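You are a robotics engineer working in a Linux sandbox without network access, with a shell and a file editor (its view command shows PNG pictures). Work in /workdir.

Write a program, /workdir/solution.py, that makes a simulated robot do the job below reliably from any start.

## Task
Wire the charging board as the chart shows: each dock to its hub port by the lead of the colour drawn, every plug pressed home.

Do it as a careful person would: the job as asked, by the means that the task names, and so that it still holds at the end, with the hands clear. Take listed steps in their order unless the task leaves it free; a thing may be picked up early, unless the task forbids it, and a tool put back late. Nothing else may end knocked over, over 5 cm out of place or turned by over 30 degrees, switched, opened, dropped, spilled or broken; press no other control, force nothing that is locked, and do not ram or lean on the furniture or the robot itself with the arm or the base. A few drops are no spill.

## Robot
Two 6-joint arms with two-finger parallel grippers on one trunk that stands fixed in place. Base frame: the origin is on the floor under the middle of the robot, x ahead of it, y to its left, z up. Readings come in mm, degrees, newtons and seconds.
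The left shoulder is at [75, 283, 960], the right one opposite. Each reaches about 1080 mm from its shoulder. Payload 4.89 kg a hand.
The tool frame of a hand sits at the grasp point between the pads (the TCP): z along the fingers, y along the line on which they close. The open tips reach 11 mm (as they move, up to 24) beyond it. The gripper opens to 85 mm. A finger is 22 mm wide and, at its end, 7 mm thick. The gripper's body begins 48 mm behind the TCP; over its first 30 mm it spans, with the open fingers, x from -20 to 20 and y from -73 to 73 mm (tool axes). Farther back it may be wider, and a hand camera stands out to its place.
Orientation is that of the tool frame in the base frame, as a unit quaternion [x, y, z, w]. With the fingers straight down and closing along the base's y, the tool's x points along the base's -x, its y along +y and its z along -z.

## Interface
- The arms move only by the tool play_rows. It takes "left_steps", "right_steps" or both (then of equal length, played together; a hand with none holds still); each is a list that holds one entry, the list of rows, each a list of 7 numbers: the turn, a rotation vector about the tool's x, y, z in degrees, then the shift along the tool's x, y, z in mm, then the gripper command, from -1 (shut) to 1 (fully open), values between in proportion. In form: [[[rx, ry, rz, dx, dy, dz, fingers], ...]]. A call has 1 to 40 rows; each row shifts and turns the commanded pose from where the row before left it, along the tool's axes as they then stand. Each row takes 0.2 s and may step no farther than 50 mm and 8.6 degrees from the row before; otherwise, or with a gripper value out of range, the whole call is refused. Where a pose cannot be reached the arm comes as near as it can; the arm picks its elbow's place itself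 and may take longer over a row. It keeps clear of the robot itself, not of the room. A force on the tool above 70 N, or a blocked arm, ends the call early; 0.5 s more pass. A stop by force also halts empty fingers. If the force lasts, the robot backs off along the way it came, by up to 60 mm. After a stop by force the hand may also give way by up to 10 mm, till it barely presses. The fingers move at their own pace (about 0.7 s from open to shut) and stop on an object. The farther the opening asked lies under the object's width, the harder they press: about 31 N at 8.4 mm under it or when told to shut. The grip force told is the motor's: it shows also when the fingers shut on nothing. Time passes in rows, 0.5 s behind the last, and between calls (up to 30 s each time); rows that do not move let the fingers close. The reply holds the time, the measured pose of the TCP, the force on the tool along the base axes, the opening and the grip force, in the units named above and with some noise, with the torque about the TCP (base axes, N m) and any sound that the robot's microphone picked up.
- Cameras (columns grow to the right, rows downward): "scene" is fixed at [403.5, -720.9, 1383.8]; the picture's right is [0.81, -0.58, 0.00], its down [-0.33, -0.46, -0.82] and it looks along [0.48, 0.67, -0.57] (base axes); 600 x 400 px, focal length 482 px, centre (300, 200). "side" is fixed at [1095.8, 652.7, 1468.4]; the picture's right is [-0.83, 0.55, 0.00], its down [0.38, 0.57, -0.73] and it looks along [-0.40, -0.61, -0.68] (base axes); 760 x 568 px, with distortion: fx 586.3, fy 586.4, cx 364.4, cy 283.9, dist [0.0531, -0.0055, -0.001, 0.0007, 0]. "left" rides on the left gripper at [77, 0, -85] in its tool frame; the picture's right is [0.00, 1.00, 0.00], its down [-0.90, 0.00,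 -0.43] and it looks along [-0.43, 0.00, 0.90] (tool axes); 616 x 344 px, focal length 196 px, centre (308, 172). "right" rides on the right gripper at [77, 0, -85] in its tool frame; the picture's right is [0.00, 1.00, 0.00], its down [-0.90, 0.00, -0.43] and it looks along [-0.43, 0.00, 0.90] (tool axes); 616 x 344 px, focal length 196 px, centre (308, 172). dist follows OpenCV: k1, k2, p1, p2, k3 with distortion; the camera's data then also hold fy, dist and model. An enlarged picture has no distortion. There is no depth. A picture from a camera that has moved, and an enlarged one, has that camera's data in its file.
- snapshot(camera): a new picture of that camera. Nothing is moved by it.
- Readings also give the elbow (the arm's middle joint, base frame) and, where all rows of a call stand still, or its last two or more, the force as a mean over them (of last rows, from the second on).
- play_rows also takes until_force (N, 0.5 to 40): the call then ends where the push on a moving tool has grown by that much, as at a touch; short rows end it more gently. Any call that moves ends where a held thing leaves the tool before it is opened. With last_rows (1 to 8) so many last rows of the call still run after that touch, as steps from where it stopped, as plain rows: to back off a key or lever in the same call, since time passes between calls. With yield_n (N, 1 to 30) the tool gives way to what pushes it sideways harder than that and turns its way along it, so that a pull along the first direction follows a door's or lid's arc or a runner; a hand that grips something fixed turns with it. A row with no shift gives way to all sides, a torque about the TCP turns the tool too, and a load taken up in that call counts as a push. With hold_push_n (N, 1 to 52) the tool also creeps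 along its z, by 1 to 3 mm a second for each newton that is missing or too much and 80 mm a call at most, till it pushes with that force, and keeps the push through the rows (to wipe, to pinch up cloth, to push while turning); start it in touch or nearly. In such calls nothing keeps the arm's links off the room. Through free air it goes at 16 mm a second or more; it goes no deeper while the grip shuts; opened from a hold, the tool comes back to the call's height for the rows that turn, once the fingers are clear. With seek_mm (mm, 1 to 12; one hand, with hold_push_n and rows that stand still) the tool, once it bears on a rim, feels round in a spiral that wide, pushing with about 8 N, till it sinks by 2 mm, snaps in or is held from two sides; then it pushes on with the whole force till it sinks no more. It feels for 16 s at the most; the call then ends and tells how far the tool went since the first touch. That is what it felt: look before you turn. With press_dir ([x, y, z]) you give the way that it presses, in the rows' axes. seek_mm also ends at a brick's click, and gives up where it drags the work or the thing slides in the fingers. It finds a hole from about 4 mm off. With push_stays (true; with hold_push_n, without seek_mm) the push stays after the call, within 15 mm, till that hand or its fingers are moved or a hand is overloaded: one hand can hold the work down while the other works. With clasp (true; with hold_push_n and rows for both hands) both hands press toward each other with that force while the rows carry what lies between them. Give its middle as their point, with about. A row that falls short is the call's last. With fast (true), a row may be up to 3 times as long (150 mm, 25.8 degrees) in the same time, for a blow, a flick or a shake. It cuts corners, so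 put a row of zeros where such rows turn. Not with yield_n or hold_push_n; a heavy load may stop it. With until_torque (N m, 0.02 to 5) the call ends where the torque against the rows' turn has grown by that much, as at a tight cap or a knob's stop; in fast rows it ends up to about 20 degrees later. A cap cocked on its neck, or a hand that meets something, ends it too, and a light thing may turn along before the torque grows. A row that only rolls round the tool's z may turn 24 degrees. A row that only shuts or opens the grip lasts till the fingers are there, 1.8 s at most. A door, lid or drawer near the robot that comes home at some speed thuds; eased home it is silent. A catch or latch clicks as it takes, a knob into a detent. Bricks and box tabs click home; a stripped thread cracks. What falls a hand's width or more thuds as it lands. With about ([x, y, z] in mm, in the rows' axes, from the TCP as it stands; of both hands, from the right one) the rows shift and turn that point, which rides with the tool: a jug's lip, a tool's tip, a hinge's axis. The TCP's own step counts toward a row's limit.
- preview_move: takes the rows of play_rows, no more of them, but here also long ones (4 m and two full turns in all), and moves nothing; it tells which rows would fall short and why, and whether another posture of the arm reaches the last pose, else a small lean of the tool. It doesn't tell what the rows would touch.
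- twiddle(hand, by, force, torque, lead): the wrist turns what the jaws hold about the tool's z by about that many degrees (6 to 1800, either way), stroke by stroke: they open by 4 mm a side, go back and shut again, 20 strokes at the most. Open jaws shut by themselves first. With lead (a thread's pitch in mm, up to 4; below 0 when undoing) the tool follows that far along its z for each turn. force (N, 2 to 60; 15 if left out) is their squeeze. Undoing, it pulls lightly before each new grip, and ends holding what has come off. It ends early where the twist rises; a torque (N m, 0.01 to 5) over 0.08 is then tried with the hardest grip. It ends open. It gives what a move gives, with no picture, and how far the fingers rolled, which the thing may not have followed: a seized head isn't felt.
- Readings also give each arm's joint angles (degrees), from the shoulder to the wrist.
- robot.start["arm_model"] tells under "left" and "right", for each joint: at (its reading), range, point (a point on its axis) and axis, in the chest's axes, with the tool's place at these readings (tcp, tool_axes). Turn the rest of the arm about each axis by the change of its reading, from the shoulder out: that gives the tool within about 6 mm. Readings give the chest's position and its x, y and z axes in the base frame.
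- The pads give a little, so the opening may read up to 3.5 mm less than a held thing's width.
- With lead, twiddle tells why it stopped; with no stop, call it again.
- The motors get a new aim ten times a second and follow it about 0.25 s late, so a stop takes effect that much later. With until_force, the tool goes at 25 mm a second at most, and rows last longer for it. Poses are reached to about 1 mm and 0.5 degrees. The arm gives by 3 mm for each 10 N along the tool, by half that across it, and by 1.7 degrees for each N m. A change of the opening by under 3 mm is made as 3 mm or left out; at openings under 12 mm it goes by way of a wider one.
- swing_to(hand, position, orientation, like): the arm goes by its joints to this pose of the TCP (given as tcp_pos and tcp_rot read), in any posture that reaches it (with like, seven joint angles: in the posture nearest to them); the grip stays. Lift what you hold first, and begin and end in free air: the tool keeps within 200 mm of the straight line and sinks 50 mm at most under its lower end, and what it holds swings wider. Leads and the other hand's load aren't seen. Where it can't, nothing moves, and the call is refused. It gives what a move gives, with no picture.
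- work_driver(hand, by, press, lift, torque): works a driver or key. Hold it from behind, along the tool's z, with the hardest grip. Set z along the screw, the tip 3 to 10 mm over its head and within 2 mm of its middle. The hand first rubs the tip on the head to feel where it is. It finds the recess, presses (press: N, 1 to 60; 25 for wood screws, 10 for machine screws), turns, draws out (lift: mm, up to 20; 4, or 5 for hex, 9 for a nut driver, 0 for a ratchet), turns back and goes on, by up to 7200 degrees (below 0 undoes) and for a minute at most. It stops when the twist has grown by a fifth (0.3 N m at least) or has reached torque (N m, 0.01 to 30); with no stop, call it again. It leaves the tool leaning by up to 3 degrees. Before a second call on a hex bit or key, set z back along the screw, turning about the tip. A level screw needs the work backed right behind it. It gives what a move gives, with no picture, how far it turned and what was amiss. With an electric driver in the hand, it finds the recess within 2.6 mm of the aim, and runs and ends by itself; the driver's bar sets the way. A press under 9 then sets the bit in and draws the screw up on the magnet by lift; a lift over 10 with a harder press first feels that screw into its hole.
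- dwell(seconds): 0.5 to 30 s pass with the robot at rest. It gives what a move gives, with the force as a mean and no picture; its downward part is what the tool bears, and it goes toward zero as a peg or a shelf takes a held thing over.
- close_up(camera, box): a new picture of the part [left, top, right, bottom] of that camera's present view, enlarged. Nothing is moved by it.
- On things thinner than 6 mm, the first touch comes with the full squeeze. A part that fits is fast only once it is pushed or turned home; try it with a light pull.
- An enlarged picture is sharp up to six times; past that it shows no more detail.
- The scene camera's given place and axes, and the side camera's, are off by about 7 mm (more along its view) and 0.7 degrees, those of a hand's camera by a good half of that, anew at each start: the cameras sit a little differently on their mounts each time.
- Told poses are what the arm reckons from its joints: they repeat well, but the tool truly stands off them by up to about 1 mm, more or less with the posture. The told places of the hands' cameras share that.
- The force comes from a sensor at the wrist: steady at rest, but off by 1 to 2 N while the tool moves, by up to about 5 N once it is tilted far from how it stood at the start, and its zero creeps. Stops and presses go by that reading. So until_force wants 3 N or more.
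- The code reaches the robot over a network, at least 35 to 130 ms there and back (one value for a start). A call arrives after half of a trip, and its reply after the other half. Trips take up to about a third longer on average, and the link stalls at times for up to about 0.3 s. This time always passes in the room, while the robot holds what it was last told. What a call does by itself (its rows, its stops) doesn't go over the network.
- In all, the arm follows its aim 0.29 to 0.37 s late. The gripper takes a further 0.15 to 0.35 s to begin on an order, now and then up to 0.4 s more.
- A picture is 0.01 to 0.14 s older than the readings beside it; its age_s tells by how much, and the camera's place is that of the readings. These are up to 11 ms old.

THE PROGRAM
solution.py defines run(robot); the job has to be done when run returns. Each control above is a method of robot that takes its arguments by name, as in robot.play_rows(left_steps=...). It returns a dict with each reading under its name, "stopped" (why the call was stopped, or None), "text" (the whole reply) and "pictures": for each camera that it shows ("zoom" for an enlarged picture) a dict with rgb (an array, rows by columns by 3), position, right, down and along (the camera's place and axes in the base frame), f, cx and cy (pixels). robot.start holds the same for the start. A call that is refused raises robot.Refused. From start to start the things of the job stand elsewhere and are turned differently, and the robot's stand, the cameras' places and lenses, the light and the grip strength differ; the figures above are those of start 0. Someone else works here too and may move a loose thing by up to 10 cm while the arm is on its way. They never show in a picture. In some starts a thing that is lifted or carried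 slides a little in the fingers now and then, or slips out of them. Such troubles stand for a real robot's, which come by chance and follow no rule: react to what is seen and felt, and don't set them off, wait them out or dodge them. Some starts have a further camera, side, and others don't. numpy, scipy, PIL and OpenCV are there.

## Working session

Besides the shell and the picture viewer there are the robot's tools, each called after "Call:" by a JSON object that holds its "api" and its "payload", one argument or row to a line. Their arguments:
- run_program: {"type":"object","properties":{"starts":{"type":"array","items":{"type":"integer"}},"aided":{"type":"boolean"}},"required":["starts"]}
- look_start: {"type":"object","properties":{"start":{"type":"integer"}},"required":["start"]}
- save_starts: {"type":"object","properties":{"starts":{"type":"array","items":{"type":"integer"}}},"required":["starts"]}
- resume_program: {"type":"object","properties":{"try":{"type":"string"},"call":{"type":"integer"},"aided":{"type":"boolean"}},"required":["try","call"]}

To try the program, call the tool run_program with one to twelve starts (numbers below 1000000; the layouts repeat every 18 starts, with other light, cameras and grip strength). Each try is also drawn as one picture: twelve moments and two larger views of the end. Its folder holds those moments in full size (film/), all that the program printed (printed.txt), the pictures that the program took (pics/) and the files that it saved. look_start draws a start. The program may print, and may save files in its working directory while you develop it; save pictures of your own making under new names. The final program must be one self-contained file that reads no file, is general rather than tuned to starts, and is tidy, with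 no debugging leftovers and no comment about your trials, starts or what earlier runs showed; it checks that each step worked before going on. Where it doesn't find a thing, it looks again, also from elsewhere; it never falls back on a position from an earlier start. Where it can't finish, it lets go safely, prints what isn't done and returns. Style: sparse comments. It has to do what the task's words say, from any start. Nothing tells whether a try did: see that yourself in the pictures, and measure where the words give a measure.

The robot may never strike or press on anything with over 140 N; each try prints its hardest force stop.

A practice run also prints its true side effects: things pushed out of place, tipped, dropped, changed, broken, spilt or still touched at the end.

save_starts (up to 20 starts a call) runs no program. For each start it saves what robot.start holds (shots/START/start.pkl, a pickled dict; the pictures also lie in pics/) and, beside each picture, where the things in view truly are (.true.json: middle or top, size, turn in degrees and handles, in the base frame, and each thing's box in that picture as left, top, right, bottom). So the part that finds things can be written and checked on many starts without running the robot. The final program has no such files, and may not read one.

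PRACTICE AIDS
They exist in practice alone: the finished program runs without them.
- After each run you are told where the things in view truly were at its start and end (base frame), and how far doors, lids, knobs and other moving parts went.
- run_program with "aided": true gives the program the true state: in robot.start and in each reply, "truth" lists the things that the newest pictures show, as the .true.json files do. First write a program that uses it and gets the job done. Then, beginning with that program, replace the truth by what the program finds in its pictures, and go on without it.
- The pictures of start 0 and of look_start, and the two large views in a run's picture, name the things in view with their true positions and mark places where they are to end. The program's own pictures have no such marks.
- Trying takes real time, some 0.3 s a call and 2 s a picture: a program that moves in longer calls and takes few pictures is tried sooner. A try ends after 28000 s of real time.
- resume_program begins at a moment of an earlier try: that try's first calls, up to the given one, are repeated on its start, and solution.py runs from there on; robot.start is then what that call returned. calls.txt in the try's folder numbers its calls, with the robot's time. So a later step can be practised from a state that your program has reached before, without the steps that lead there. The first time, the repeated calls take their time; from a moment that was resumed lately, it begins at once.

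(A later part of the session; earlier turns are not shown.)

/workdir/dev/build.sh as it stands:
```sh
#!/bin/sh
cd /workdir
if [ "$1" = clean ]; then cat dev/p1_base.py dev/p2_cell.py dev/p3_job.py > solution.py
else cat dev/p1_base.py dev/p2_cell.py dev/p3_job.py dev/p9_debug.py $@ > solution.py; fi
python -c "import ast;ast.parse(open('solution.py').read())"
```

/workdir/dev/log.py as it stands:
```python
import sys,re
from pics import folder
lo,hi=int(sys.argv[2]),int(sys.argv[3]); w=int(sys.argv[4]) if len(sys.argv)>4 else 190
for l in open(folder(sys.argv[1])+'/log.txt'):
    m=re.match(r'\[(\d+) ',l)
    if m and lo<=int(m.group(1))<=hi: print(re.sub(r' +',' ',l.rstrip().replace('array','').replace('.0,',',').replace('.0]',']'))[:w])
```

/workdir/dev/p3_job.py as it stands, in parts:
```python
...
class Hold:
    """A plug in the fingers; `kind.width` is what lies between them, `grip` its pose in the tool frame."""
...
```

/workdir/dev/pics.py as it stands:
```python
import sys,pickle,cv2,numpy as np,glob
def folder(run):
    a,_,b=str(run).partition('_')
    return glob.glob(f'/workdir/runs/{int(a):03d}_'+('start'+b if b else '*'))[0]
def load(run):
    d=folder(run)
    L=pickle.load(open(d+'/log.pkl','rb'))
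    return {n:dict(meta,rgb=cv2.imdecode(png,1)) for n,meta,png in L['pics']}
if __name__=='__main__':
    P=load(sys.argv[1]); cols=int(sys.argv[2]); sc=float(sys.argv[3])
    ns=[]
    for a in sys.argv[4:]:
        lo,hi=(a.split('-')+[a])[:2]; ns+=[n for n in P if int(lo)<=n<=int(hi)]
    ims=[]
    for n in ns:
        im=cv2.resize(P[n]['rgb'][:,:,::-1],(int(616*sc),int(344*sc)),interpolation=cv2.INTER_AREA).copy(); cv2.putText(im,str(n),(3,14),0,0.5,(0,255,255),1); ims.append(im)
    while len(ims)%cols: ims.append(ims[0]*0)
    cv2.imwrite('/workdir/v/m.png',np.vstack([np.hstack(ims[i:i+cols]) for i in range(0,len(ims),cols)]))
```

```bash
cd /workdir && python dev/log.py 28 0 400 150 | grep -v "socket \[\|  fit \| fit [12] " | head -150; grep -n "snapshot\|scene" runs/028_start33/calls.txt | cut -c1-60 | head -40
```

```text
[8 21s] calib right [664.4 -9.41 784.92 0. 0. -0.1 ] [ 4.72 -0.58 -2.41 0.22 -0.35 0.52] [0.95 1.01 1.05]
[18 45s] calib left [662.82 -9.48 783.67 0. 0. 0.04] [-1.3 1.23 -9.28 -0.29 -0.1 -0.23] [0.93 1.02 1.06]
[22 55s] survey [('red', ([ 555.79, -191.99, 743.27]), {'purple', 'blue'}), ('orange', ([888.33, 167.99, 743.27]), set()), ('green', ([548.6 , 203.69,
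[22 55s] == pick_up blue
[27 61s] find_plugs [(17, ([ 673.3 , -257.16, 745.93]), 151, ([-0.04, 0.05]), 0.96, 1.0), (13, ([ 710.93, -278.26, 744.9 ]), 155, ([-0.03, -0.11]), 0.
[27 61s] pick hub cost 0.0 slant 35 open 28.9 width 17 roll 0.00 tool [-118.86 -52.9 0. ]
[31 72s] push 4 False nudge [-0.08 -0.45 -0. ] tool [ 665.1 -272.5 763. ] err [0.61 0.72 0.63] F [-1.9, -0.3, 1.6]
[33 74s] right open 16.7 29.8 grip [-3.81 -0.22 23.71] slant 35.0 over -3.3 fit 11
[34 77s] == take_hanging right blue
[39 94s] find_plugs [(13, ([689.68, 0.2 , 988.35]), -168, ([-1. , -0.03]), 0.9, 1.0)] []
[39 94s] options [(0, 13, 0, [-78, 34, 2]), (19, 8, 0, [12, 37, 1]), (30, 13, 0.5, [-78, 35, 1]), (49, 8, 0.5, [12, 36, 0])]
[45 101s] left open 13.1 29.9 grip [ 4.32 -0.77 20.18] slant 35.1 over -4.0 fit 11
[45 101s] == plug_in left blue
[47 116s] stance left cost 0 yaw 0 watch [80. 50. -0.]
[50 129s] left open 13.1 29.8 grip [ 4.55 0.8 20.29] slant 35.4 over -4.2 fit 11
[54 134s] push 11 True nudge [ 0.5 0.22 -0. ] tool [755.7 -10.5 817.6] err [-0.9 -0.18 0. ] F [0.7, 0.8, -1.4] tip [-0.14 -0.18 -3.26]
[55 136s] ~ heard: snap
[55 136s] push 22 True nudge 0 tool [755.8 -10.5 813.3] err [-0.8 -0.18 0. ] F [0.9, 1.2, 0.2] tip [ 0.26 -0.19 -7.5 ]
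[58 138s] == plug_in right blue
[58 138s] stance right cost 0 yaw 0 watch [-68. 50. 0.]
[61 144s] right open 16.7 29.8 grip [-5.14 0.65 23.8 ] slant 36.4 over -2.3 fit 11
[65 148s] push 11 True nudge [-0.05 0.38 -0. ] tool [645.5 -94.2 817.1] err [-0.08 -0. 0. ] F [-0.5, 0.6, -1.7] tip [-0.13 -0.16 -4.75]
[66 151s] ~ heard: snap
[66 151s] push 22 True nudge 0 tool [646.2 -94. 812.5] err [0.62 0.2 0. ] F [-0.1, 1.6, -0.3] tip [ 0.74 -0.05 -9.27]
[69 154s] == pick_up orange
[74 165s] find_plugs [(11, ([929.48, 158.98, 744.18]), -10, ([-0.02, 0.08]), 0.89, 1.0), (17, ([887.85, 166.86, 744.89]), -12, ([ 0.02, -0.17]), 0.81,
[74 165s] pick dock cost 36.7 slant 35 open 24.9 width 11 roll 0.00 tool [ 88.05 -53.81 -0.17]
[78 175s] push 4 True nudge [ 0.13 0.88 -0. ] tool [930.1 176.3 762.9] err [ 0.07 -0.68 0. ] F [-1.5, 1, 1]
[80 176s] left open 11.2 29.6 grip [-4.96 1.84 24.91] slant 34.3 over -3.7 fit 11
[81 179s] == take_hanging left orange
[86 196s] find_plugs [(17, ([679. , 3.56, 987.37]), -157, ([-1. , 0.02]), 0.88, 0.9)] []
[86 196s] options [(27, 17, 0, [113, 36, 1]), (57, 17, 0.5, [113, 35, 1]), (87, 17, 1, [113, 35, 0])]
[92 205s] right open 17.3 29.4 grip [ 2.26 0.05 18.55] slant 35.0 over -2.5 fit 11
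[92 205s] == plug_in left orange
[94 220s] stance left cost 83 yaw 0 watch [80. 50. -0.]
[97 235s] left open 10.8 30.4 grip [-2.7 0.71 24.89] slant 36.4 over -4.6 fit 11
[101 240s] push 11 True nudge [ 0.05 0.3 -0. ] tool [746.5 -90.2 818.1] err [ 0.91 -0.27 0. ] F [1.3, -0.1, -1.2] tip [ 0.05 -0.01 -4.8 ]
[102 243s] ~ heard: snap
[102 243s] push 22 True nudge 0 tool [747.2 -90.2 813.3] err [ 1.61 -0.27 0. ] F [1.5, 0.8, 1.5] tip [ 0.67 -0.08 -9.63]
[105 245s] == plug_in right orange
[105 245s] stance right cost 16 yaw 0 watch [-68. 50. 0.]
[108 251s] right open 17.3 30.0 grip [ 3.16 0.57 18.02] slant 36.8 over -2.5 fit 11
[112 255s] push 11 True nudge [ 0.34 -0.51 -0. ] tool [656.5 -10.3 818.4] err [-0.76 -0.28 0. ] F [-1, 0.5, -2.4] tip [ 0.39 -0.28 -3.84]
[113 257s] ~ heard: snap
[113 257s] push 22 True nudge 0 tool [656.4 -9.8 812.7] err [-0.86 0.22 0. ] F [-1.4, -0.1, -0.3] tip [ 0.69 0.31 -9.44]
[116 260s] == pick_up green
[121 271s] find_plugs [(11, ([584.7 , 226.04, 743.95]), 34, ([-0.01, 0.1 ]), 0.91, 1.0), (17, ([549.62, 202.6 , 743.6 ]), 34, ([-0. , 0.04]), 0.91, 1.
[121 271s] pick dock cost 11.8 slant 35 open 22.9 width 11 roll -0.00 tool [124.49 -54.5 -0. ]
[125 283s] push 4 True nudge [-1.32 0.44 0. ] tool [573.5 240. 762.4] err [ 0.85 -0.48 0. ] F [-0.4, 1.1, 0.4]
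[127 285s] left open 11.2 29.5 grip [-4.66 0.66 24.76] slant 34.5 over -3.7 fit 11
[128 287s] == take_hanging left green
[133 304s] find_plugs [(17, ([672.99, 4.09, 986.87]), -156, ([-1. , 0.01]), 0.67, 0.89)] []
[133 304s] options [(29, 17, 0, [114, 36, 1]), (59, 17, 0.5, [114, 36, 0]), (89, 17, 1, [114, 35, 0])]
[139 313s] right open 17.3 29.7 grip [ 7.26 -0.37 17.43] slant 35.3 over -4.5 fit 11
[139 313s] == plug_in left green
[141 328s] stance left cost 10 yaw -90 watch [-10. 50. -0.]
[144 344s] left open 11.2 29.5 grip [-2.99 -1.09 25.76] slant 35.8 over -5.2 fit 11
[148 349s] push 11 True nudge [-0.24 0.04 -0. ] tool [764.8 88.7 818.7] err [1.9 0.9 0. ] F [-0.2, 0.1, -1] tip [ 0.29 0.26 -4.96]
[149 351s] ~ heard: snap
[149 351s] push 22 True nudge 0 tool [765.4 88.2 814.1] err [2.5 0.4 0. ] F [-1.2, 0, 0.4] tip [ 0.52 -0.36 -9.49]
[152 354s] == plug_in right green
[152 354s] stance right cost 19 yaw 0 watch [-68. 50. 0.]
[155 358s] right open 16.7 30.1 grip [ 6.99 0.65 17.76] slant 35.7 over -4.6 fit 11
[159 362s] push 11 True nudge [-0.26 0.14 -0. ] tool [660.2 74. 820.3] err [-2.39 1.23 0. ] F [0, 0.3, -2.1] tip [ 0.48 0.2 -4.1 ]
[160 365s] ~ heard: snap
[160 365s] push 22 True nudge 0 tool [660.6 73.8 815.2] err [-1.99 1.03 0. ] F [1.9, 0.5, -0.3] tip [ 1.1 0.07 -9.17]
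[163 368s] == pick_up purple
[168 377s] find_plugs [(13, ([736.24, 312.87, 743.89]), 12, ([-0.01, 0.07]), 0.87, 1.0), (17, ([694.87, 304.38, 744.62]), 11, ([ 0.01, -0.06]), 0.86, 
[168 377s] pick hub cost 31.6 slant 35 open 28.9 width 17 roll 0.00 tool [101.48 -55.62 0. ]
[172 385s] push 4 True nudge [-0.61 -0.07 0. ] tool [691.5 322.8 762.3] err [1.19 0.42 0. ] F [-0.7, 1.3, 0.8]
[174 386s] left open 16.7 29.9 grip [-5.08 1.21 25.58] slant 34.5 over -4.2 fit 11
[175 389s] == take_hanging left purple
[180 406s] find_plugs [(13, ([695.48, 3.67, 992.45]), -15, ([-1. , 0.03]), 0.95, 1.0)] []
[180 406s] options [(20, 8, 0, [-15, 37, -1]), (50, 8, 0.5, [-15, 36, -0]), (51, 13, 0, [75, 34, -2]), (80, 8, 1, [-15, 35, 0])]
[186 413s] right open 8.4 29.3 grip [ 1.75 0.86 19.84] slant 35.6 over -2.2 fit 11
[186 413s] == plug_in right purple
[188 428s] stance right cost 10 yaw 90 watch [10. 50. 0.]
[191 447s] right open 8.4 30.1 grip [ 1.52 0.13 20.54] slant 35.8 over -2.6 fit 11
[195 452s] push 11 True nudge [-0.35 -0.25 0. ] tool [ 765. -180.9 817.4] err [-0.39 0.28 0. ] F [-2.3, -0.5, -2.1] tip [-0.2 -0.43 -3.03]
[196 454s] ~ heard: snap
[196 454s] push 22 True nudge 0 tool [ 765. -181.3 813.3] err [-0.39 -0.12 0. ] F [-1.5, 0, 0.3] tip [-0.2 -0.53 -7.03]
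[199 457s] == plug_in left purple
[199 457s] stance left cost 71 yaw 0 watch [68. 50. -0.]
[202 460s] left open 16.7 30.3 grip [-3.31 0.76 25.89] slant 32.4 over -5.9 fit 11
[206 465s] push 11 True nudge [-0.36 0.48 -0. ] tool [645.5 -52.3 820.3] err [1.08 2.02 0. ] F [1.5, 0.2, -2.1] tip [-0.41 0.12 -4.34]
[207 468s] ~ heard: snap
[207 468s] push 22 True nudge 0 tool [646.7 -52.3 814.5] err [0. 0. 0.] F [1.7, 0.4, -1] tip [ 1.13 -0.07 -10. ]
[210 471s] == pick_up red
[215 482s] find_plugs [(17, ([ 557.12, -192.74, 745.1 ]), -154, ([-0.02, 0.1 ]), 0.84, 1.0), (13, ([ 595.14, -174.38, 744.09]), -154, ([-0.01, -0.09])
[215 482s] pick hub cost 38.1 slant 35 open 28.9 width 17 roll 0.00 tool [-63.92 -53.8 0. ]
[219 491s] push 4 True nudge [0.19 2.05 0. ] tool [ 564.8 -208.1 762.9] err [-0.4 -1.2 0. ] F [-3.5, 0.5, 0.9]
[221 492s] right open 16.7 29.5 grip [-4.92 0.31 25.34] slant 35.4 over -3.9 fit 11
[222 495s] == take_hanging right red
[227 512s] find_plugs [(13, ([691.65, 5.92, 984.33]), -163, ([-1. , -0.06]), 0.97, 0.95)] []
[227 512s] options [(22, 8, 0, [17, 38, 2]), (51, 13, 0, [-73, 33, 3]), (51, 8, 0.5, [17, 37, 1]), (81, 13, 0.5, [-73, 34, 2])]
[233 520s] left open 8.4 30.3 grip [ 6.37 0.7 19.9 ] slant 34.4 over -5.0 fit 11
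[233 520s] == plug_in left red
[235 535s] stance left cost 10 yaw -90 watch [-10. 50. -0.]
[238 553s] left open 8.4 29.8 grip [ 5.33 -1.35 21.52] slant 34.3 over -5.8 fit 11
[242 557s] push 11 True nudge [-0.2 -0.04 -0. ] tool [765.6 158.4 819.5] err [ 0.4 -1.82 0. ] F [-0.3, 0, -1.2] tip [ 0.09 -0.04 -2.9 ]
[243 559s] ~ heard: snap
[243 559s] push 22 True nudge 0 tool [765.2 158.4 815. ] err [-0. -1.82 0. ] F [-0.3, -0.3, 0.7] tip [-0.08 -0.37 -7.35]
[246 562s] == plug_in right red
[246 562s] stance right cost 75 yaw 0 watch [-68. 50. 0.]
[249 566s] right open 16.7 29.9 grip [-5.86 0.46 24.72] slant 36.5 over -2.5 fit 11
[253 570s] push 11 True nudge [0.33 0.26 0. ] tool [644.8 31.9 818. ] err [-0.06 -1.13 0. ] F [0.4, 0.6, -2.2] tip [-0.05 -0.1 -4.19]
[254 573s] ~ heard: snap
[254 573s] push 22 True nudge 0 tool [645.5 32.4 812.2] err [ 0.64 -0.63 0. ] F [0.4, 0.8, -1] tip [ 1.05 0.21 -9.78]
[257 576s] == inspect
[259 580s] proud red [101. 160. 0.] [-0.32 0.23]
[259 580s] proud green [101. 80. 0.] [-0.38 0.55]
[261 582s] proud red [ 0. 42. 0.] [0.34 0.38]
[261 582s] proud green [ 0. 84. 0.] [0.23 0.17]
[261 582s] proud orange [0. 0. 0.] [0.25 0.28]
[261 582s] proud purple [ 0. -42. 0.] [0.51 0.22]
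[263 586s] proud blue [ 0. -84. 0.] [-0.25 0.55]
[265 588s] proud orange [101. -80. 0.] [-0.02 0.26]
[265 588s] proud blue [101. 0. 0.] [-0.33 0.16]
[265 588s] proud purple [ 101. -160. 0.] [-0.66 0.74]
[265 588s] inspected [('red', 'home', 'home'), ('orange', 'home', 'home'), ('green', 'home', 'home'), ('blue', 'home', 'home'), ('purple', 'home', 'ho
[267 591s] END pics 106 cpu 32
51:51 129.6 s snapshot
58:58 138.6 s snapshot
62:62 144.2 s snapshot
69:69 153.7 s snapshot
98:98 236.0 s snapshot
105:105 245.5 s snapshot
109:109 251.3 s snapshot
116:116 260.3 s snapshot
145:145 344.6 s snapshot
152:152 354.1 s snapshot
156:156 358.5 s snapshot
163:163 367.8 s snapshot
192:192 447.9 s snapshot
199:199 456.8 s snapshot
203:203 461.1 s snapshot
210:210 470.7 s snapshot
239:239 553.5 s snapshot
246:246 562.4 s snapshot
250:250 566.6 s snapshot
257:257 576.1 s snapshot
```

```bash
cd /workdir && python dev/pics.py 28 3 1 47 141 188 145 152 163 192 199 210 239 246 257
```

```text
(no output)
```

View /workdir/v/m.png

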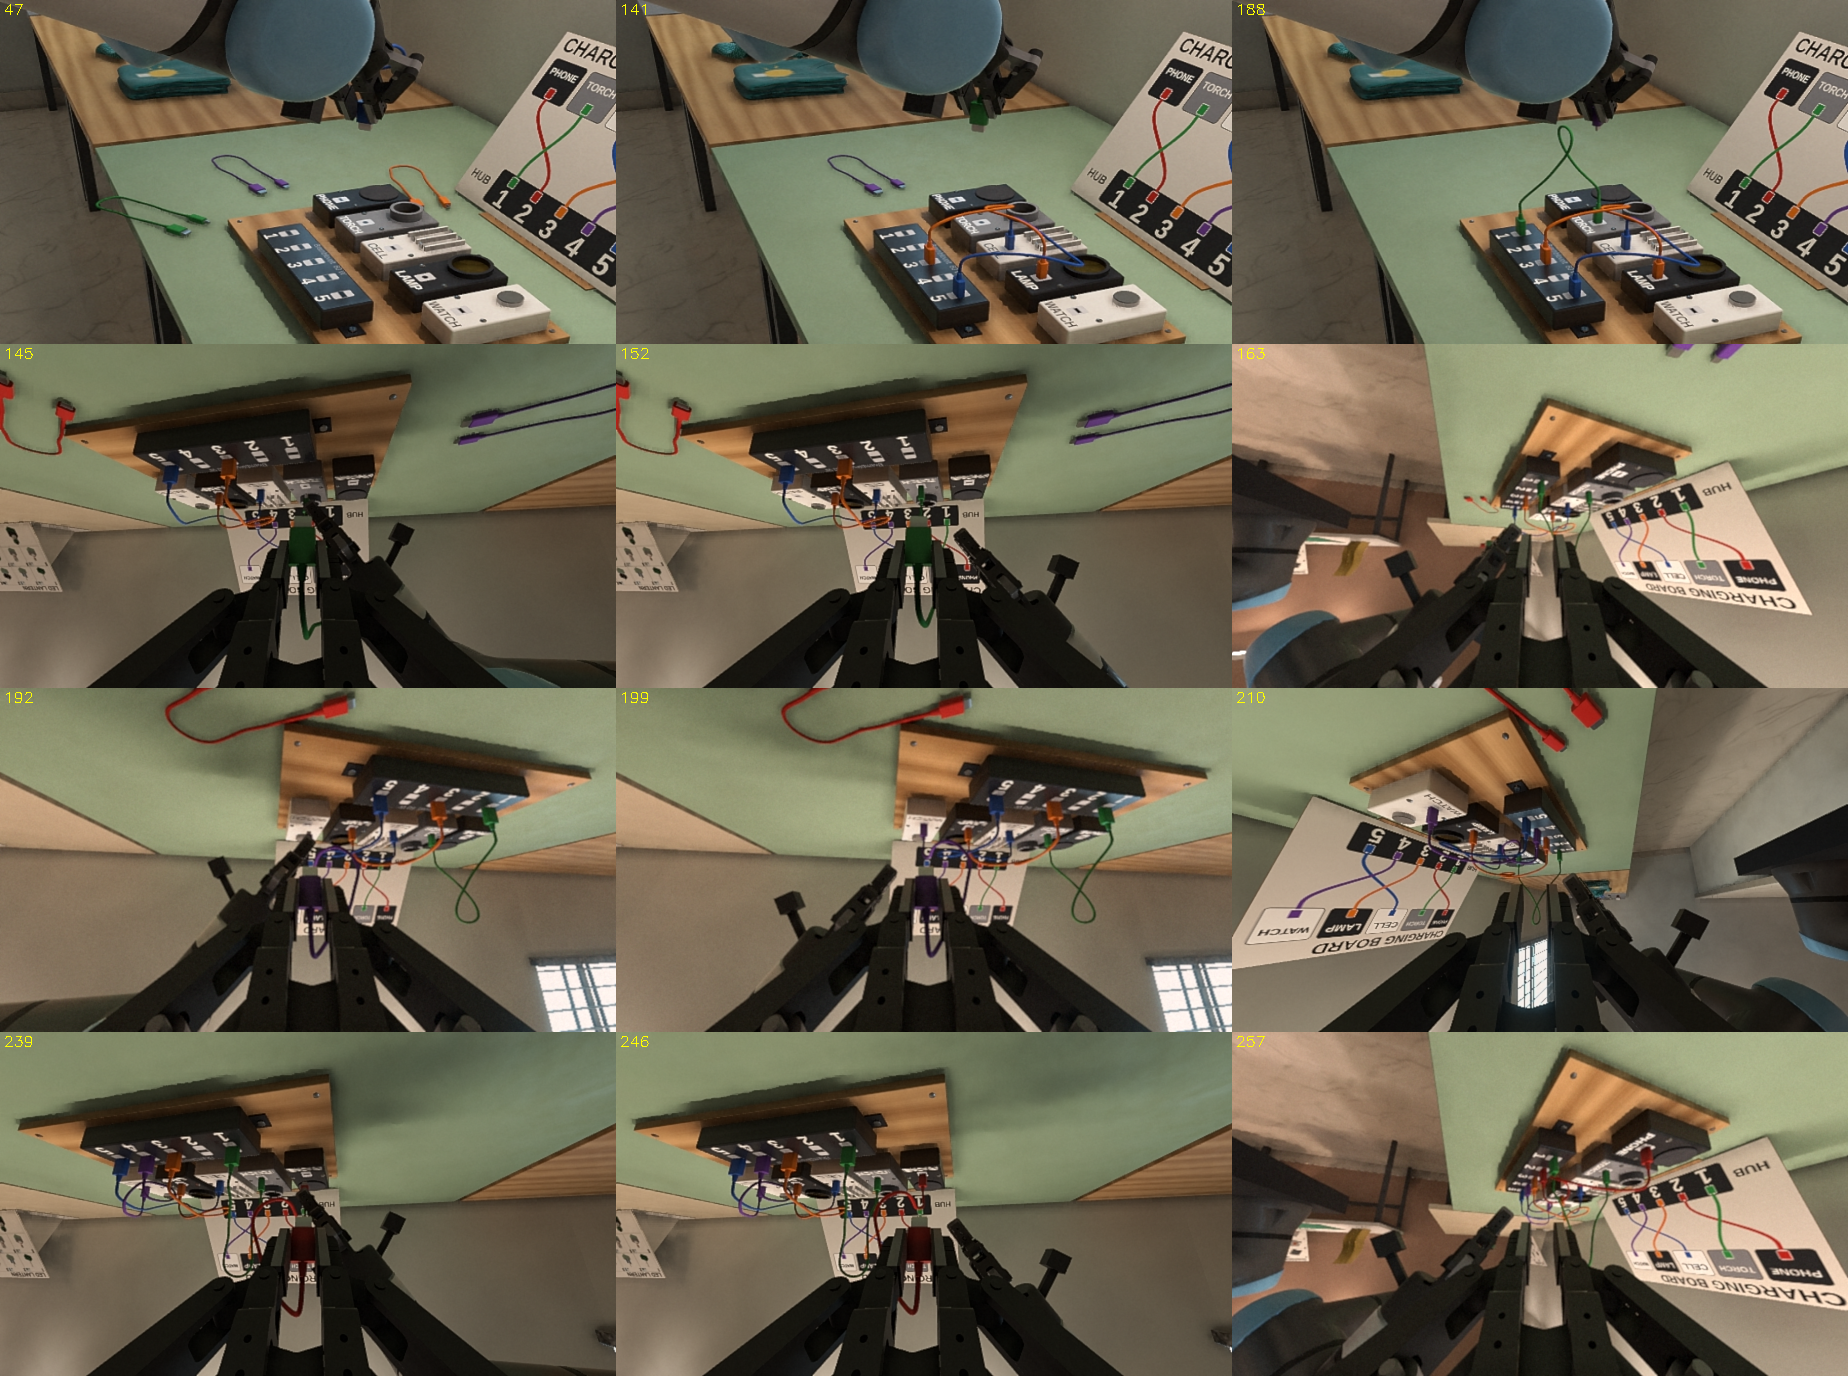

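```bash
cd /workdir && cat > dev/x_regrip.py <<'EOF'
Hold.fit_to_press = property(lambda s: False)
EOF
dev/build.sh dev/x_regrip.py
```

```text
(no output)
```

Call:
{"api": "run_program", "payload": {
  "starts": [48]
}}

```text
start 48: the program ran to its end; ended at 591 s after 282 calls; force stops 0; side effects: none; picture: runs/029_start48/film.png
truly, at the start (base frame, mm): red lead middle [487.0, -443.0, 742.0]; red plug middle [515.0, -350.0, 744.0], turned -29.0 degrees; red plug middle [552.0, -370.0, 744.0], turned -29.0 degrees; green lead middle [509.0, 231.0, 742.0]; green plug middle [511.0, 133.0, 744.0], turned -167.0 degrees; green plug middle [552.0, 142.0, 745.0], turned -167.0 degrees; blue lead middle [875.0, -443.0, 742.0]; blue plug middle [803.0, -378.0, 744.0], turned 35.0 degrees; blue plug middle [837.0, -354.0, 744.0], turned 35.0 degrees; orange lead middle [726.0, 285.0, 742.0]; orange plug middle [729.0, 187.0, 744.0], turned -166.0 degrees; orange plug middle [770.0, 198.0, 745.0], turned -166.0 degrees; purple lead middle [650.0, 288.0, 742.0]; purple plug middle [638.0, 192.0, 744.0], turned -175.0 degrees; purple plug middle [680.0, 196.0, 744.0], turned -175.0 degrees
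truly, at the end (base frame, mm): red lead middle [649.0, -17.0, 828.0]; red plug middle [614.0, -68.0, 796.0], turned 91.0 degrees; red plug middle [715.0, 50.0, 796.0], turned 90.0 degrees; green lead middle [665.0, -29.0, 882.0]; green plug middle [614.0, -26.0, 796.0], turned -89.0 degrees; green plug middle [715.0, -30.0, 796.0], turned 0.0 degrees; blue lead middle [683.0, -181.0, 828.0]; blue plug middle [614.0, -194.0, 796.0], turned -90.0 degrees; blue plug middle [715.0, -110.0, 796.0], turned 91.0 degrees; orange lead middle [686.0, -115.0, 834.0]; orange plug middle [614.0, -110.0, 796.0], turned 90.0 degrees; orange plug middle [715.0, -190.0, 796.0], turned 0.0 degrees; purple lead middle [658.0, -199.0, 836.0]; purple plug middle [614.0, -152.0, 796.0], turned 90.0 degrees; purple plug middle [715.0, -270.0, 796.0], turned 91.0 degrees
[52 125s] == regrip right blue
[65 143s] == regrip left blue
[102 233s] == regrip right orange
[115 249s] == regrip left orange
[152 337s] == regrip left green
[165 355s] == regrip right green
[202 444s] == regrip left red
[215 460s] == regrip right red
[252 552s] == regrip right purple
[265 568s] == regrip left purple
all leads are home
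[282 591s] END pics 91 cpu 28
```

```bash
cd /workdir; python dev/log.py 29 0 400 170 | grep -A5 "== regrip" | grep -v "heard\|plug_in\|pick_up" | cut -c1-150; grep -a "proud\|sought" runs/029_start48/log.txt
```

```text
[52 125s] == regrip right blue
[56 129s] fit 1 blue 13 moved [-0.18 0.53 -0.32 -0. 0.47 -0.02] score 0.83 cov 1.00
[56 129s] right open 13.2 43.7 grip [ 4.16 -0.53 20.34] slant 34.7 over -4.1 fit 10
[57 131s] push 22 True nudge 0 tool [ 707.6 -110. 814. ] err [-0.34 0.28 0. ] F [1.4, 2.4, 1.2] tip [ 0.79 -0.24 -7.53]
--
[65 143s] == regrip left blue
[69 146s] fit 1 blue 17 moved [-0.21 -1.53 -0.44 -0.01 0.36 0.23] score 0.84 cov 1.00
[69 146s] left open 17.1 44.0 grip [ 5.49 1.53 19.76] slant 34.3 over -5.4 fit 10
[70 149s] push 22 True nudge 0 tool [ 608.5 -193.9 815.5] err [ 1.2 -1.22 0. ] F [-0.4, -1.5, 2.7] tip [-0.01 0.44 -8.8 ]
--
[102 233s] == regrip right orange
[106 237s] fit 1 orange 11 moved [-0.37 0.64 -0.45 -0. 0.43 -0.06] score 0.89 cov 0.93
[106 237s] right open 11.1 43.5 grip [ 3.43 -0.64 20.42] slant 34.3 over -4.8 fit 10
[107 239s] push 22 True nudge 0 tool [ 714.9 -198.8 815.3] err [-0.44 -0.7 0. ] F [-1.1, -0.2, 0.1] tip [ 0.05 0.81 -8.97]
--
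[115 249s] == regrip left orange
[119 254s] fit 1 orange 17 moved [-0.16 -1.15 -0.4 -0.01 0.18 0.29] score 0.82 cov 1.00
[119 254s] left open 17.1 43.6 grip [ 4.19 1.15 19.19] slant 34.3 over -4.2 fit 10
[120 256s] push 22 True nudge 0 tool [ 608.7 -109.6 813.7] err [ 0.87 -0.64 0. ] F [0.9, -1.8, 0.7] tip [ 0.82 0.23 -9.45]
--
[152 337s] == regrip left green
[156 342s] fit 1 green 11 moved [-0.57 0.04 -0.64 0. 0.5 -0.09] score 0.92 cov 1.00
[156 342s] left open 11.1 43.3 grip [ 4.62 -0.04 18.73] slant 35.0 over -4.0 fit 10
[157 344s] push 22 True nudge 0 tool [715.5 -20.9 813.8] err [-0.45 -0.98 0. ] F [1, 0.3, 1.8] tip [-0.47 -0.38 -8.92]
--
[165 355s] == regrip right green
[169 359s] fit 1 green 17 moved [-0.57 0.07 -0.69 0. 0.63 -0.1 ] score 0.78 cov 1.00
[169 359s] right open 16.8 44.0 grip [ 4.19 -0.07 18.89] slant 34.9 over -3.9 fit 10
[170 361s] push 22 True nudge 0 tool [608. -26.1 813.9] err [ 1.08 -0.06 0. ] F [-1.5, 4.1, 0.9] tip [ 1.58 -0.21 -9.39]
--
[202 444s] == regrip left red
[206 448s] fit 1 red 8 moved [-0.28 -0.3 -0.29 0.01 -0.01 -0.12] score 0.86 cov 1.00
[206 448s] left open 8.4 43.7 grip [ 5.8 0.3 19.59] slant 35.2 over -4.4 fit 10
[207 450s] push 22 True nudge 0 tool [715.5 57.8 814.1] err [-0.35 -1.48 0. ] F [1.3, 0.2, 2.2] tip [-0.07 -0.87 -7.05]
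--
[215 460s] == regrip right red
[219 465s] fit 1 red 17 moved [-0.45 0.3 -0.62 0.01 0.72 -0.26] score 0.91 cov 1.00
[219 465s] right open 17.1 43.1 grip [ 4.32 -0.3 19.39] slant 34.4 over -4.4 fit 10
[220 467s] push 22 True nudge 0 tool [607.3 -68.4 814.4] err [ 0.66 -0.28 0. ] F [-1.4, 4.7, 1.5] tip [ 1.19 -0.65 -9.39]
--
[252 552s] == regrip right purple
[256 556s] fit 1 purple 8 moved [-0.14 0.61 -0.14 -0. -0.08 -0.04] score 0.93 cov 0.92
[256 556s] right open 8.4 43.6 grip [ 4.32 -0.61 20.03] slant 34.9 over -3.9 fit 10
[257 558s] push 22 True nudge 0 tool [ 715. -278.6 814.7] err [-0.8 -0.09 0. ] F [-1.2, 1.4, 0.6] tip [ 0.01 -0.38 -6.81]
--
[265 568s] == regrip left purple
[269 572s] fit 1 purple 17 moved [-0.39 -1.16 -0.45 -0.01 0.19 0.3 ] score 0.90 cov 1.00
[269 572s] left open 17.1 43.7 grip [ 4.28 1.16 19.54] slant 34.9 over -4.5 fit 10
[270 575s] push 22 True nudge 0 tool [ 607.4 -151.4 814.4] err [ 0.17 -1.2 0. ] F [0.2, -1.4, 0.4] tip [ 0.78 -0.28 -8.83]
[272 578s] == inspect
[274 582s]   proud red [101. 160.   0.] [-0.11  0.16]
[274 582s]   proud green [101.  80.   0.] [-0.36  0.37]
[276 585s]   proud red [ 0. 42.  0.] [-0.33  0.19]
[276 585s]   proud green [ 0. 84.  0.] [-0.42  0.11]
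[276 585s]   proud orange [0. 0. 0.] [-0.46  0.36]
[276 585s]   proud purple [  0. -42.   0.] [-0.13  0.45]
[278 587s]   proud blue [  0. -84.   0.] [-0.2   0.05]
[280 589s]   proud orange [101. -80.   0.] [-0.19  0.2 ]
[280 589s]   proud blue [101.   0.   0.] [-0.13  0.44]
[280 589s]   proud purple [ 101. -160.    0.] [-0.3   0.64]
```

```bash
cd /workdir && dev/build.sh
```

```text
(no output)
```

Call:
{"api": "run_program", "payload": {
  "starts": [50,44,47,49,34,35]
}}

```text
start 50: the program ran to its end; ended at 664 s after 301 calls; force stops 0; side effects: none; picture: runs/030_start50/film.png
truly, at the start (base frame, mm): red lead middle [516.0, -296.0, 742.0]; red plug middle [544.0, -203.0, 744.0], turned -29.0 degrees; red plug middle [581.0, -223.0, 744.0], turned -29.0 degrees; green lead middle [466.0, 479.0, 743.0]; green plug middle [480.0, 383.0, 745.0], turned -161.0 degrees; green plug middle [512.0, 392.0, 745.0], turned -163.0 degrees; blue lead middle [820.0, -256.0, 742.0]; blue plug middle [765.0, -176.0, 744.0], turned 22.0 degrees; blue plug middle [804.0, -160.0, 744.0], turned 22.0 degrees; orange lead middle [699.0, 497.0, 742.0]; orange plug middle [733.0, 405.0, 744.0], turned -147.0 degrees; orange plug middle [768.0, 428.0, 745.0], turned -147.0 degrees; purple lead middle [493.0, 419.0, 743.0]; purple plug middle [534.0, 332.0, 744.0], turned -148.0 degrees; purple plug middle [567.0, 355.0, 744.0], turned -143.0 degrees
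truly, at the end (base frame, mm): red lead middle [657.0, 175.0, 840.0]; red plug middle [615.0, 133.0, 797.0], turned 90.0 degrees; red plug middle [715.0, 250.0, 796.0], turned 90.0 degrees; green lead middle [677.0, 123.0, 842.0]; green plug middle [614.0, 174.0, 796.0], turned -91.0 degrees; green plug middle [715.0, 170.0, 796.0], turned 0.0 degrees; blue lead middle [698.0, 6.0, 836.0]; blue plug middle [614.0, 6.0, 796.0], turned 89.0 degrees; blue plug middle [715.0, 90.0, 796.0], turned -91.0 degrees; orange lead middle [688.0, 75.0, 815.0]; orange plug middle [614.0, 90.0, 796.0], turned 90.0 degrees; orange plug middle [715.0, 10.0, 796.0], turned 0.0 degrees; purple lead middle [657.0, 1.0, 836.0]; purple plug middle [614.0, 48.0, 796.0], turned 90.0 degrees; purple plug middle [715.0, -70.0, 796.0], turned 90.0 degrees
[216 487s] == pinch_cord  purple
[224 503s] !! setback the fingers have missed the purple cord
[236 524s] !! setback the fingers have met something
[239 533s] == pinch_cord  purple
[247 546s] !! setback the fingers have missed the purple cord
all leads are home
[301 664s] END pics 101 cpu 40

start 44: the program ran to its end; ended at 561 s after 243 calls; force stops 0; side effects: none; picture: runs/030_start44/film.png
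truly, at the start (base frame, mm): red lead middle [679.0, -324.0, 742.0]; red plug middle [659.0, -227.0, 744.0], turned 0.0 degrees; red plug middle [701.0, -231.0, 744.0], turned -1.0 degrees; green lead middle [612.0, 347.0, 742.0]; green plug middle [566.0, 260.0, 744.0], turned 164.0 degrees; green plug middle [606.0, 249.0, 745.0], turned 164.0 degrees; blue lead middle [757.0, -371.0, 742.0]; blue plug middle [762.0, -273.0, 744.0], turned -13.0 degrees; blue plug middle [797.0, -285.0, 744.0], turned -15.0 degrees; orange lead middle [816.0, 405.0, 743.0]; orange plug middle [843.0, 307.0, 744.0], turned -158.0 degrees; orange plug middle [860.0, 326.0, 745.0], turned -165.0 degrees; purple lead middle [768.0, 409.0, 743.0]; purple plug middle [719.0, 332.0, 744.0], turned 169.0 degrees; purple plug middle [763.0, 306.0, 744.0], turned 166.0 degrees
truly, at the end (base frame, mm): red lead middle [706.0, 130.0, 834.0]; red plug middle [664.0, 82.0, 796.0], turned 90.0 degrees; red plug middle [765.0, 200.0, 796.0], turned 90.0 degrees; green lead middle [731.0, 174.0, 825.0]; green plug middle [664.0, 124.0, 796.0], turned 90.0 degrees; green plug middle [765.0, 120.0, 796.0], turned -90.0 degrees; blue lead middle [748.0, -44.0, 832.0]; blue plug middle [664.0, -44.0, 796.0], turned 89.0 degrees; blue plug middle [765.0, 40.0, 796.0], turned -90.0 degrees; orange lead middle [736.0, 35.0, 844.0]; orange plug middle [664.0, 40.0, 796.0], turned 91.0 degrees; orange plug middle [765.0, -40.0, 796.0], turned 0.0 degrees; purple lead middle [752.0, -28.0, 833.0]; purple plug middle [664.0, -2.0, 796.0], turned 90.0 degrees; purple plug middle [765.0, -120.0, 796.0], turned -89.0 degrees
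all leads are home
[243 561s] END pics 81 cpu 31

start 47: the program ran to its end; ended at 604 s after 244 calls; force stops 0; side effects: none; picture: runs/030_start47/film.png
truly, at the start (base frame, mm): red lead middle [647.0, -482.0, 742.0]; red plug middle [596.0, -399.0, 744.0], turned 19.0 degrees; red plug middle [636.0, -385.0, 744.0], turned 19.0 degrees; green lead middle [657.0, 276.0, 743.0]; green plug middle [620.0, 186.0, 744.0], turned 170.0 degrees; green plug middle [661.0, 177.0, 745.0], turned 172.0 degrees; blue lead middle [779.0, -461.0, 742.0]; blue plug middle [784.0, -364.0, 744.0], turned -16.0 degrees; blue plug middle [825.0, -376.0, 744.0], turned -16.0 degrees; orange lead middle [953.0, 151.0, 742.0]; orange plug middle [935.0, 55.0, 744.0], turned -178.0 degrees; orange plug middle [977.0, 56.0, 745.0], turned -178.0 degrees; purple lead middle [711.0, 302.0, 743.0]; purple plug middle [728.0, 210.0, 744.0], turned -157.0 degrees; purple plug middle [767.0, 220.0, 744.0], turned -156.0 degrees
truly, at the end (base frame, mm): red lead middle [750.0, -19.0, 827.0]; red plug middle [714.0, -68.0, 796.0], turned 90.0 degrees; red plug middle [815.0, 50.0, 796.0], turned 90.0 degrees; green lead middle [766.0, -29.0, 882.0]; green plug middle [714.0, -26.0, 796.0], turned -90.0 degrees; green plug middle [815.0, -30.0, 796.0], turned 0.0 degrees; blue lead middle [797.0, -194.0, 831.0]; blue plug middle [714.0, -194.0, 796.0], turned 89.0 degrees; blue plug middle [815.0, -110.0, 796.0], turned -90.0 degrees; orange lead middle [784.0, -123.0, 842.0]; orange plug middle [714.0, -110.0, 796.0], turned -90.0 degrees; orange plug middle [815.0, -190.0, 796.0], turned 90.0 degrees; purple lead middle [757.0, -200.0, 835.0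]; purple plug middle [714.0, -152.0, 796.0], turned 90.0 degrees; purple plug middle [815.0, -270.0, 796.0], turned 90.0 degrees
all leads are home
[244 604s] END pics 81 cpu 30

start 49: the program ran to its end; ended at 566 s after 242 calls; force stops 0; side effects: none; picture: runs/030_start49/film.png
truly, at the start (base frame, mm): red lead middle [601.0, -284.0, 742.0]; red plug middle [555.0, -199.0, 744.0], turned 16.0 degrees; red plug middle [595.0, -187.0, 744.0], turned 16.0 degrees; green lead middle [599.0, 447.0, 742.0]; green plug middle [605.0, 349.0, 744.0], turned -164.0 degrees; green plug middle [646.0, 360.0, 746.0], turned -164.0 degrees; blue lead middle [694.0, -294.0, 742.0]; blue plug middle [687.0, -197.0, 744.0], turned -9.0 degrees; blue plug middle [729.0, -204.0, 744.0], turned -9.0 degrees; orange lead middle [832.0, 437.0, 742.0]; orange plug middle [781.0, 353.0, 744.0], turned 161.0 degrees; orange plug middle [821.0, 340.0, 745.0], turned 161.0 degrees; purple lead middle [656.0, 338.0, 743.0]; purple plug middle [605.0, 267.0, 744.0], turned -147.0 degrees; purple plug middle [640.0, 290.0, 744.0], turned -147.0 degrees
truly, at the end (base frame, mm): red lead middle [700.0, 133.0, 827.0]; red plug middle [664.0, 82.0, 796.0], turned 90.0 degrees; red plug middle [765.0, 200.0, 796.0], turned 90.0 degrees; green lead middle [715.0, 122.0, 882.0]; green plug middle [664.0, 124.0, 796.0], turned -91.0 degrees; green plug middle [765.0, 120.0, 796.0], turned 0.0 degrees; blue lead middle [747.0, -43.0, 833.0]; blue plug middle [664.0, -44.0, 796.0], turned 90.0 degrees; blue plug middle [765.0, 40.0, 796.0], turned -90.0 degrees; orange lead middle [738.0, 35.0, 821.0]; orange plug middle [665.0, 40.0, 796.0], turned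 90.0 degrees; orange plug middle [765.0, -40.0, 796.0], turned 0.0 degrees; purple lead middle [735.0, -48.0, 847.0]; purple plug middle [664.0, -2.0, 796.0], turned 90.0 degrees; purple plug middle [765.0, -120.0, 796.0], turned -90.0 degrees
all leads are home
[242 566s] END pics 81 cpu 33

start 34: the program ran to its end; ended at 559 s after 242 calls; force stops 0; side effects: none; picture: runs/030_start34/film.png
truly, at the start (base frame, mm): red lead middle [615.0, -393.0, 742.0]; red plug middle [618.0, -295.0, 744.0], turned -14.0 degrees; red plug middle [658.0, -306.0, 744.0], turned -14.0 degrees; green lead middle [623.0, 334.0, 742.0]; green plug middle [584.0, 252.0, 744.0], turned 152.0 degrees; green plug middle [621.0, 232.0, 745.0], turned 152.0 degrees; blue lead middle [900.0, -328.0, 742.0]; blue plug middle [848.0, -246.0, 744.0], turned 20.0 degrees; blue plug middle [888.0, -232.0, 744.0], turned 20.0 degrees; orange lead middle [881.0, 319.0, 742.0]; orange plug middle [827.0, 237.0, 744.0], turned 159.0 degrees; orange plug middle [866.0, 222.0, 745.0], turned 159.0 degrees; purple lead middle [675.0, 374.0, 742.0]; purple plug middle [661.0, 278.0, 744.0], turned -176.0 degrees; purple plug middle [703.0, 281.0, 744.0], turned -176.0 degrees
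truly, at the end (base frame, mm): red lead middle [720.0, 80.0, 811.0]; red plug middle [664.0, 32.0, 796.0], turned 90.0 degrees; red plug middle [765.0, 150.0, 796.0], turned 90.0 degrees; green lead middle [717.0, 23.0, 854.0]; green plug middle [664.0, 74.0, 796.0], turned -91.0 degrees; green plug middle [765.0, 70.0, 796.0], turned 0.0 degrees; blue lead middle [734.0, -82.0, 825.0]; blue plug middle [664.0, -94.0, 796.0], turned -90.0 degrees; blue plug middle [765.0, -10.0, 796.0], turned 90.0 degrees; orange lead middle [737.0, -16.0, 825.0]; orange plug middle [664.0, -10.0, 796.0], turned 90.0 degrees; orange plug middle [765.0, -90.0, 796.0], turned 0.0 degrees; purple lead middle [707.0, -100.0, 835.0]; purple plug middle [664.0, -52.0, 796.0], turned 90.0 degrees; purple plug middle [765.0, -170.0, 796.0], turned 90.0 degrees
all leads are home
[242 559s] END pics 81 cpu 31

start 35: the program ran to its end; ended at 552 s after 244 calls; force stops 0; side effects: none; picture: runs/030_start35/film.png
truly, at the start (base frame, mm): red lead middle [582.0, -394.0, 742.0]; red plug middle [542.0, -305.0, 744.0], turned 11.0 degrees; red plug middle [584.0, -297.0, 744.0], turned 11.0 degrees; green lead middle [463.0, 305.0, 742.0]; green plug middle [460.0, 207.0, 744.0], turned -169.0 degrees; green plug middle [501.0, 215.0, 745.0], turned -169.0 degrees; blue lead middle [710.0, -382.0, 742.0]; blue plug middle [657.0, -300.0, 744.0], turned 20.0 degrees; blue plug middle [696.0, -286.0, 744.0], turned 20.0 degrees; orange lead middle [855.0, 242.0, 742.0]; orange plug middle [797.0, 163.0, 744.0], turned 156.0 degrees; orange plug middle [835.0, 146.0, 745.0], turned 156.0 degrees; purple lead middle [619.0, 386.0, 742.0]; purple plug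 middle [623.0, 289.0, 744.0], turned -165.0 degrees; purple plug middle [663.0, 300.0, 744.0], turned -166.0 degrees
truly, at the end (base frame, mm): red lead middle [600.0, 83.0, 828.0]; red plug middle [564.0, 32.0, 796.0], turned 90.0 degrees; red plug middle [665.0, 150.0, 796.0], turned 90.0 degrees; green lead middle [616.0, 64.0, 882.0]; green plug middle [564.0, 74.0, 796.0], turned -90.0 degrees; green plug middle [665.0, 70.0, 796.0], turned 0.0 degrees; blue lead middle [648.0, -94.0, 831.0]; blue plug middle [564.0, -94.0, 796.0], turned 90.0 degrees; blue plug middle [665.0, -10.0, 796.0], turned -90.0 degrees; orange lead middle [636.0, -16.0, 823.0]; orange plug middle [564.0, -10.0, 796.0], turned 90.0 degrees; orange plug middle [665.0, -90.0, 796.0], turned 0.0 degrees; purple lead middle [611.0, -98.0, 833.0]; purple plug middle [564.0, -52.0, 796.0], turned 90.0 degrees; purple plug middle [665.0, -170.0, 796.0], turned 91.0 degrees
all leads are home
[244 552s] END pics 81 cpu 30
```

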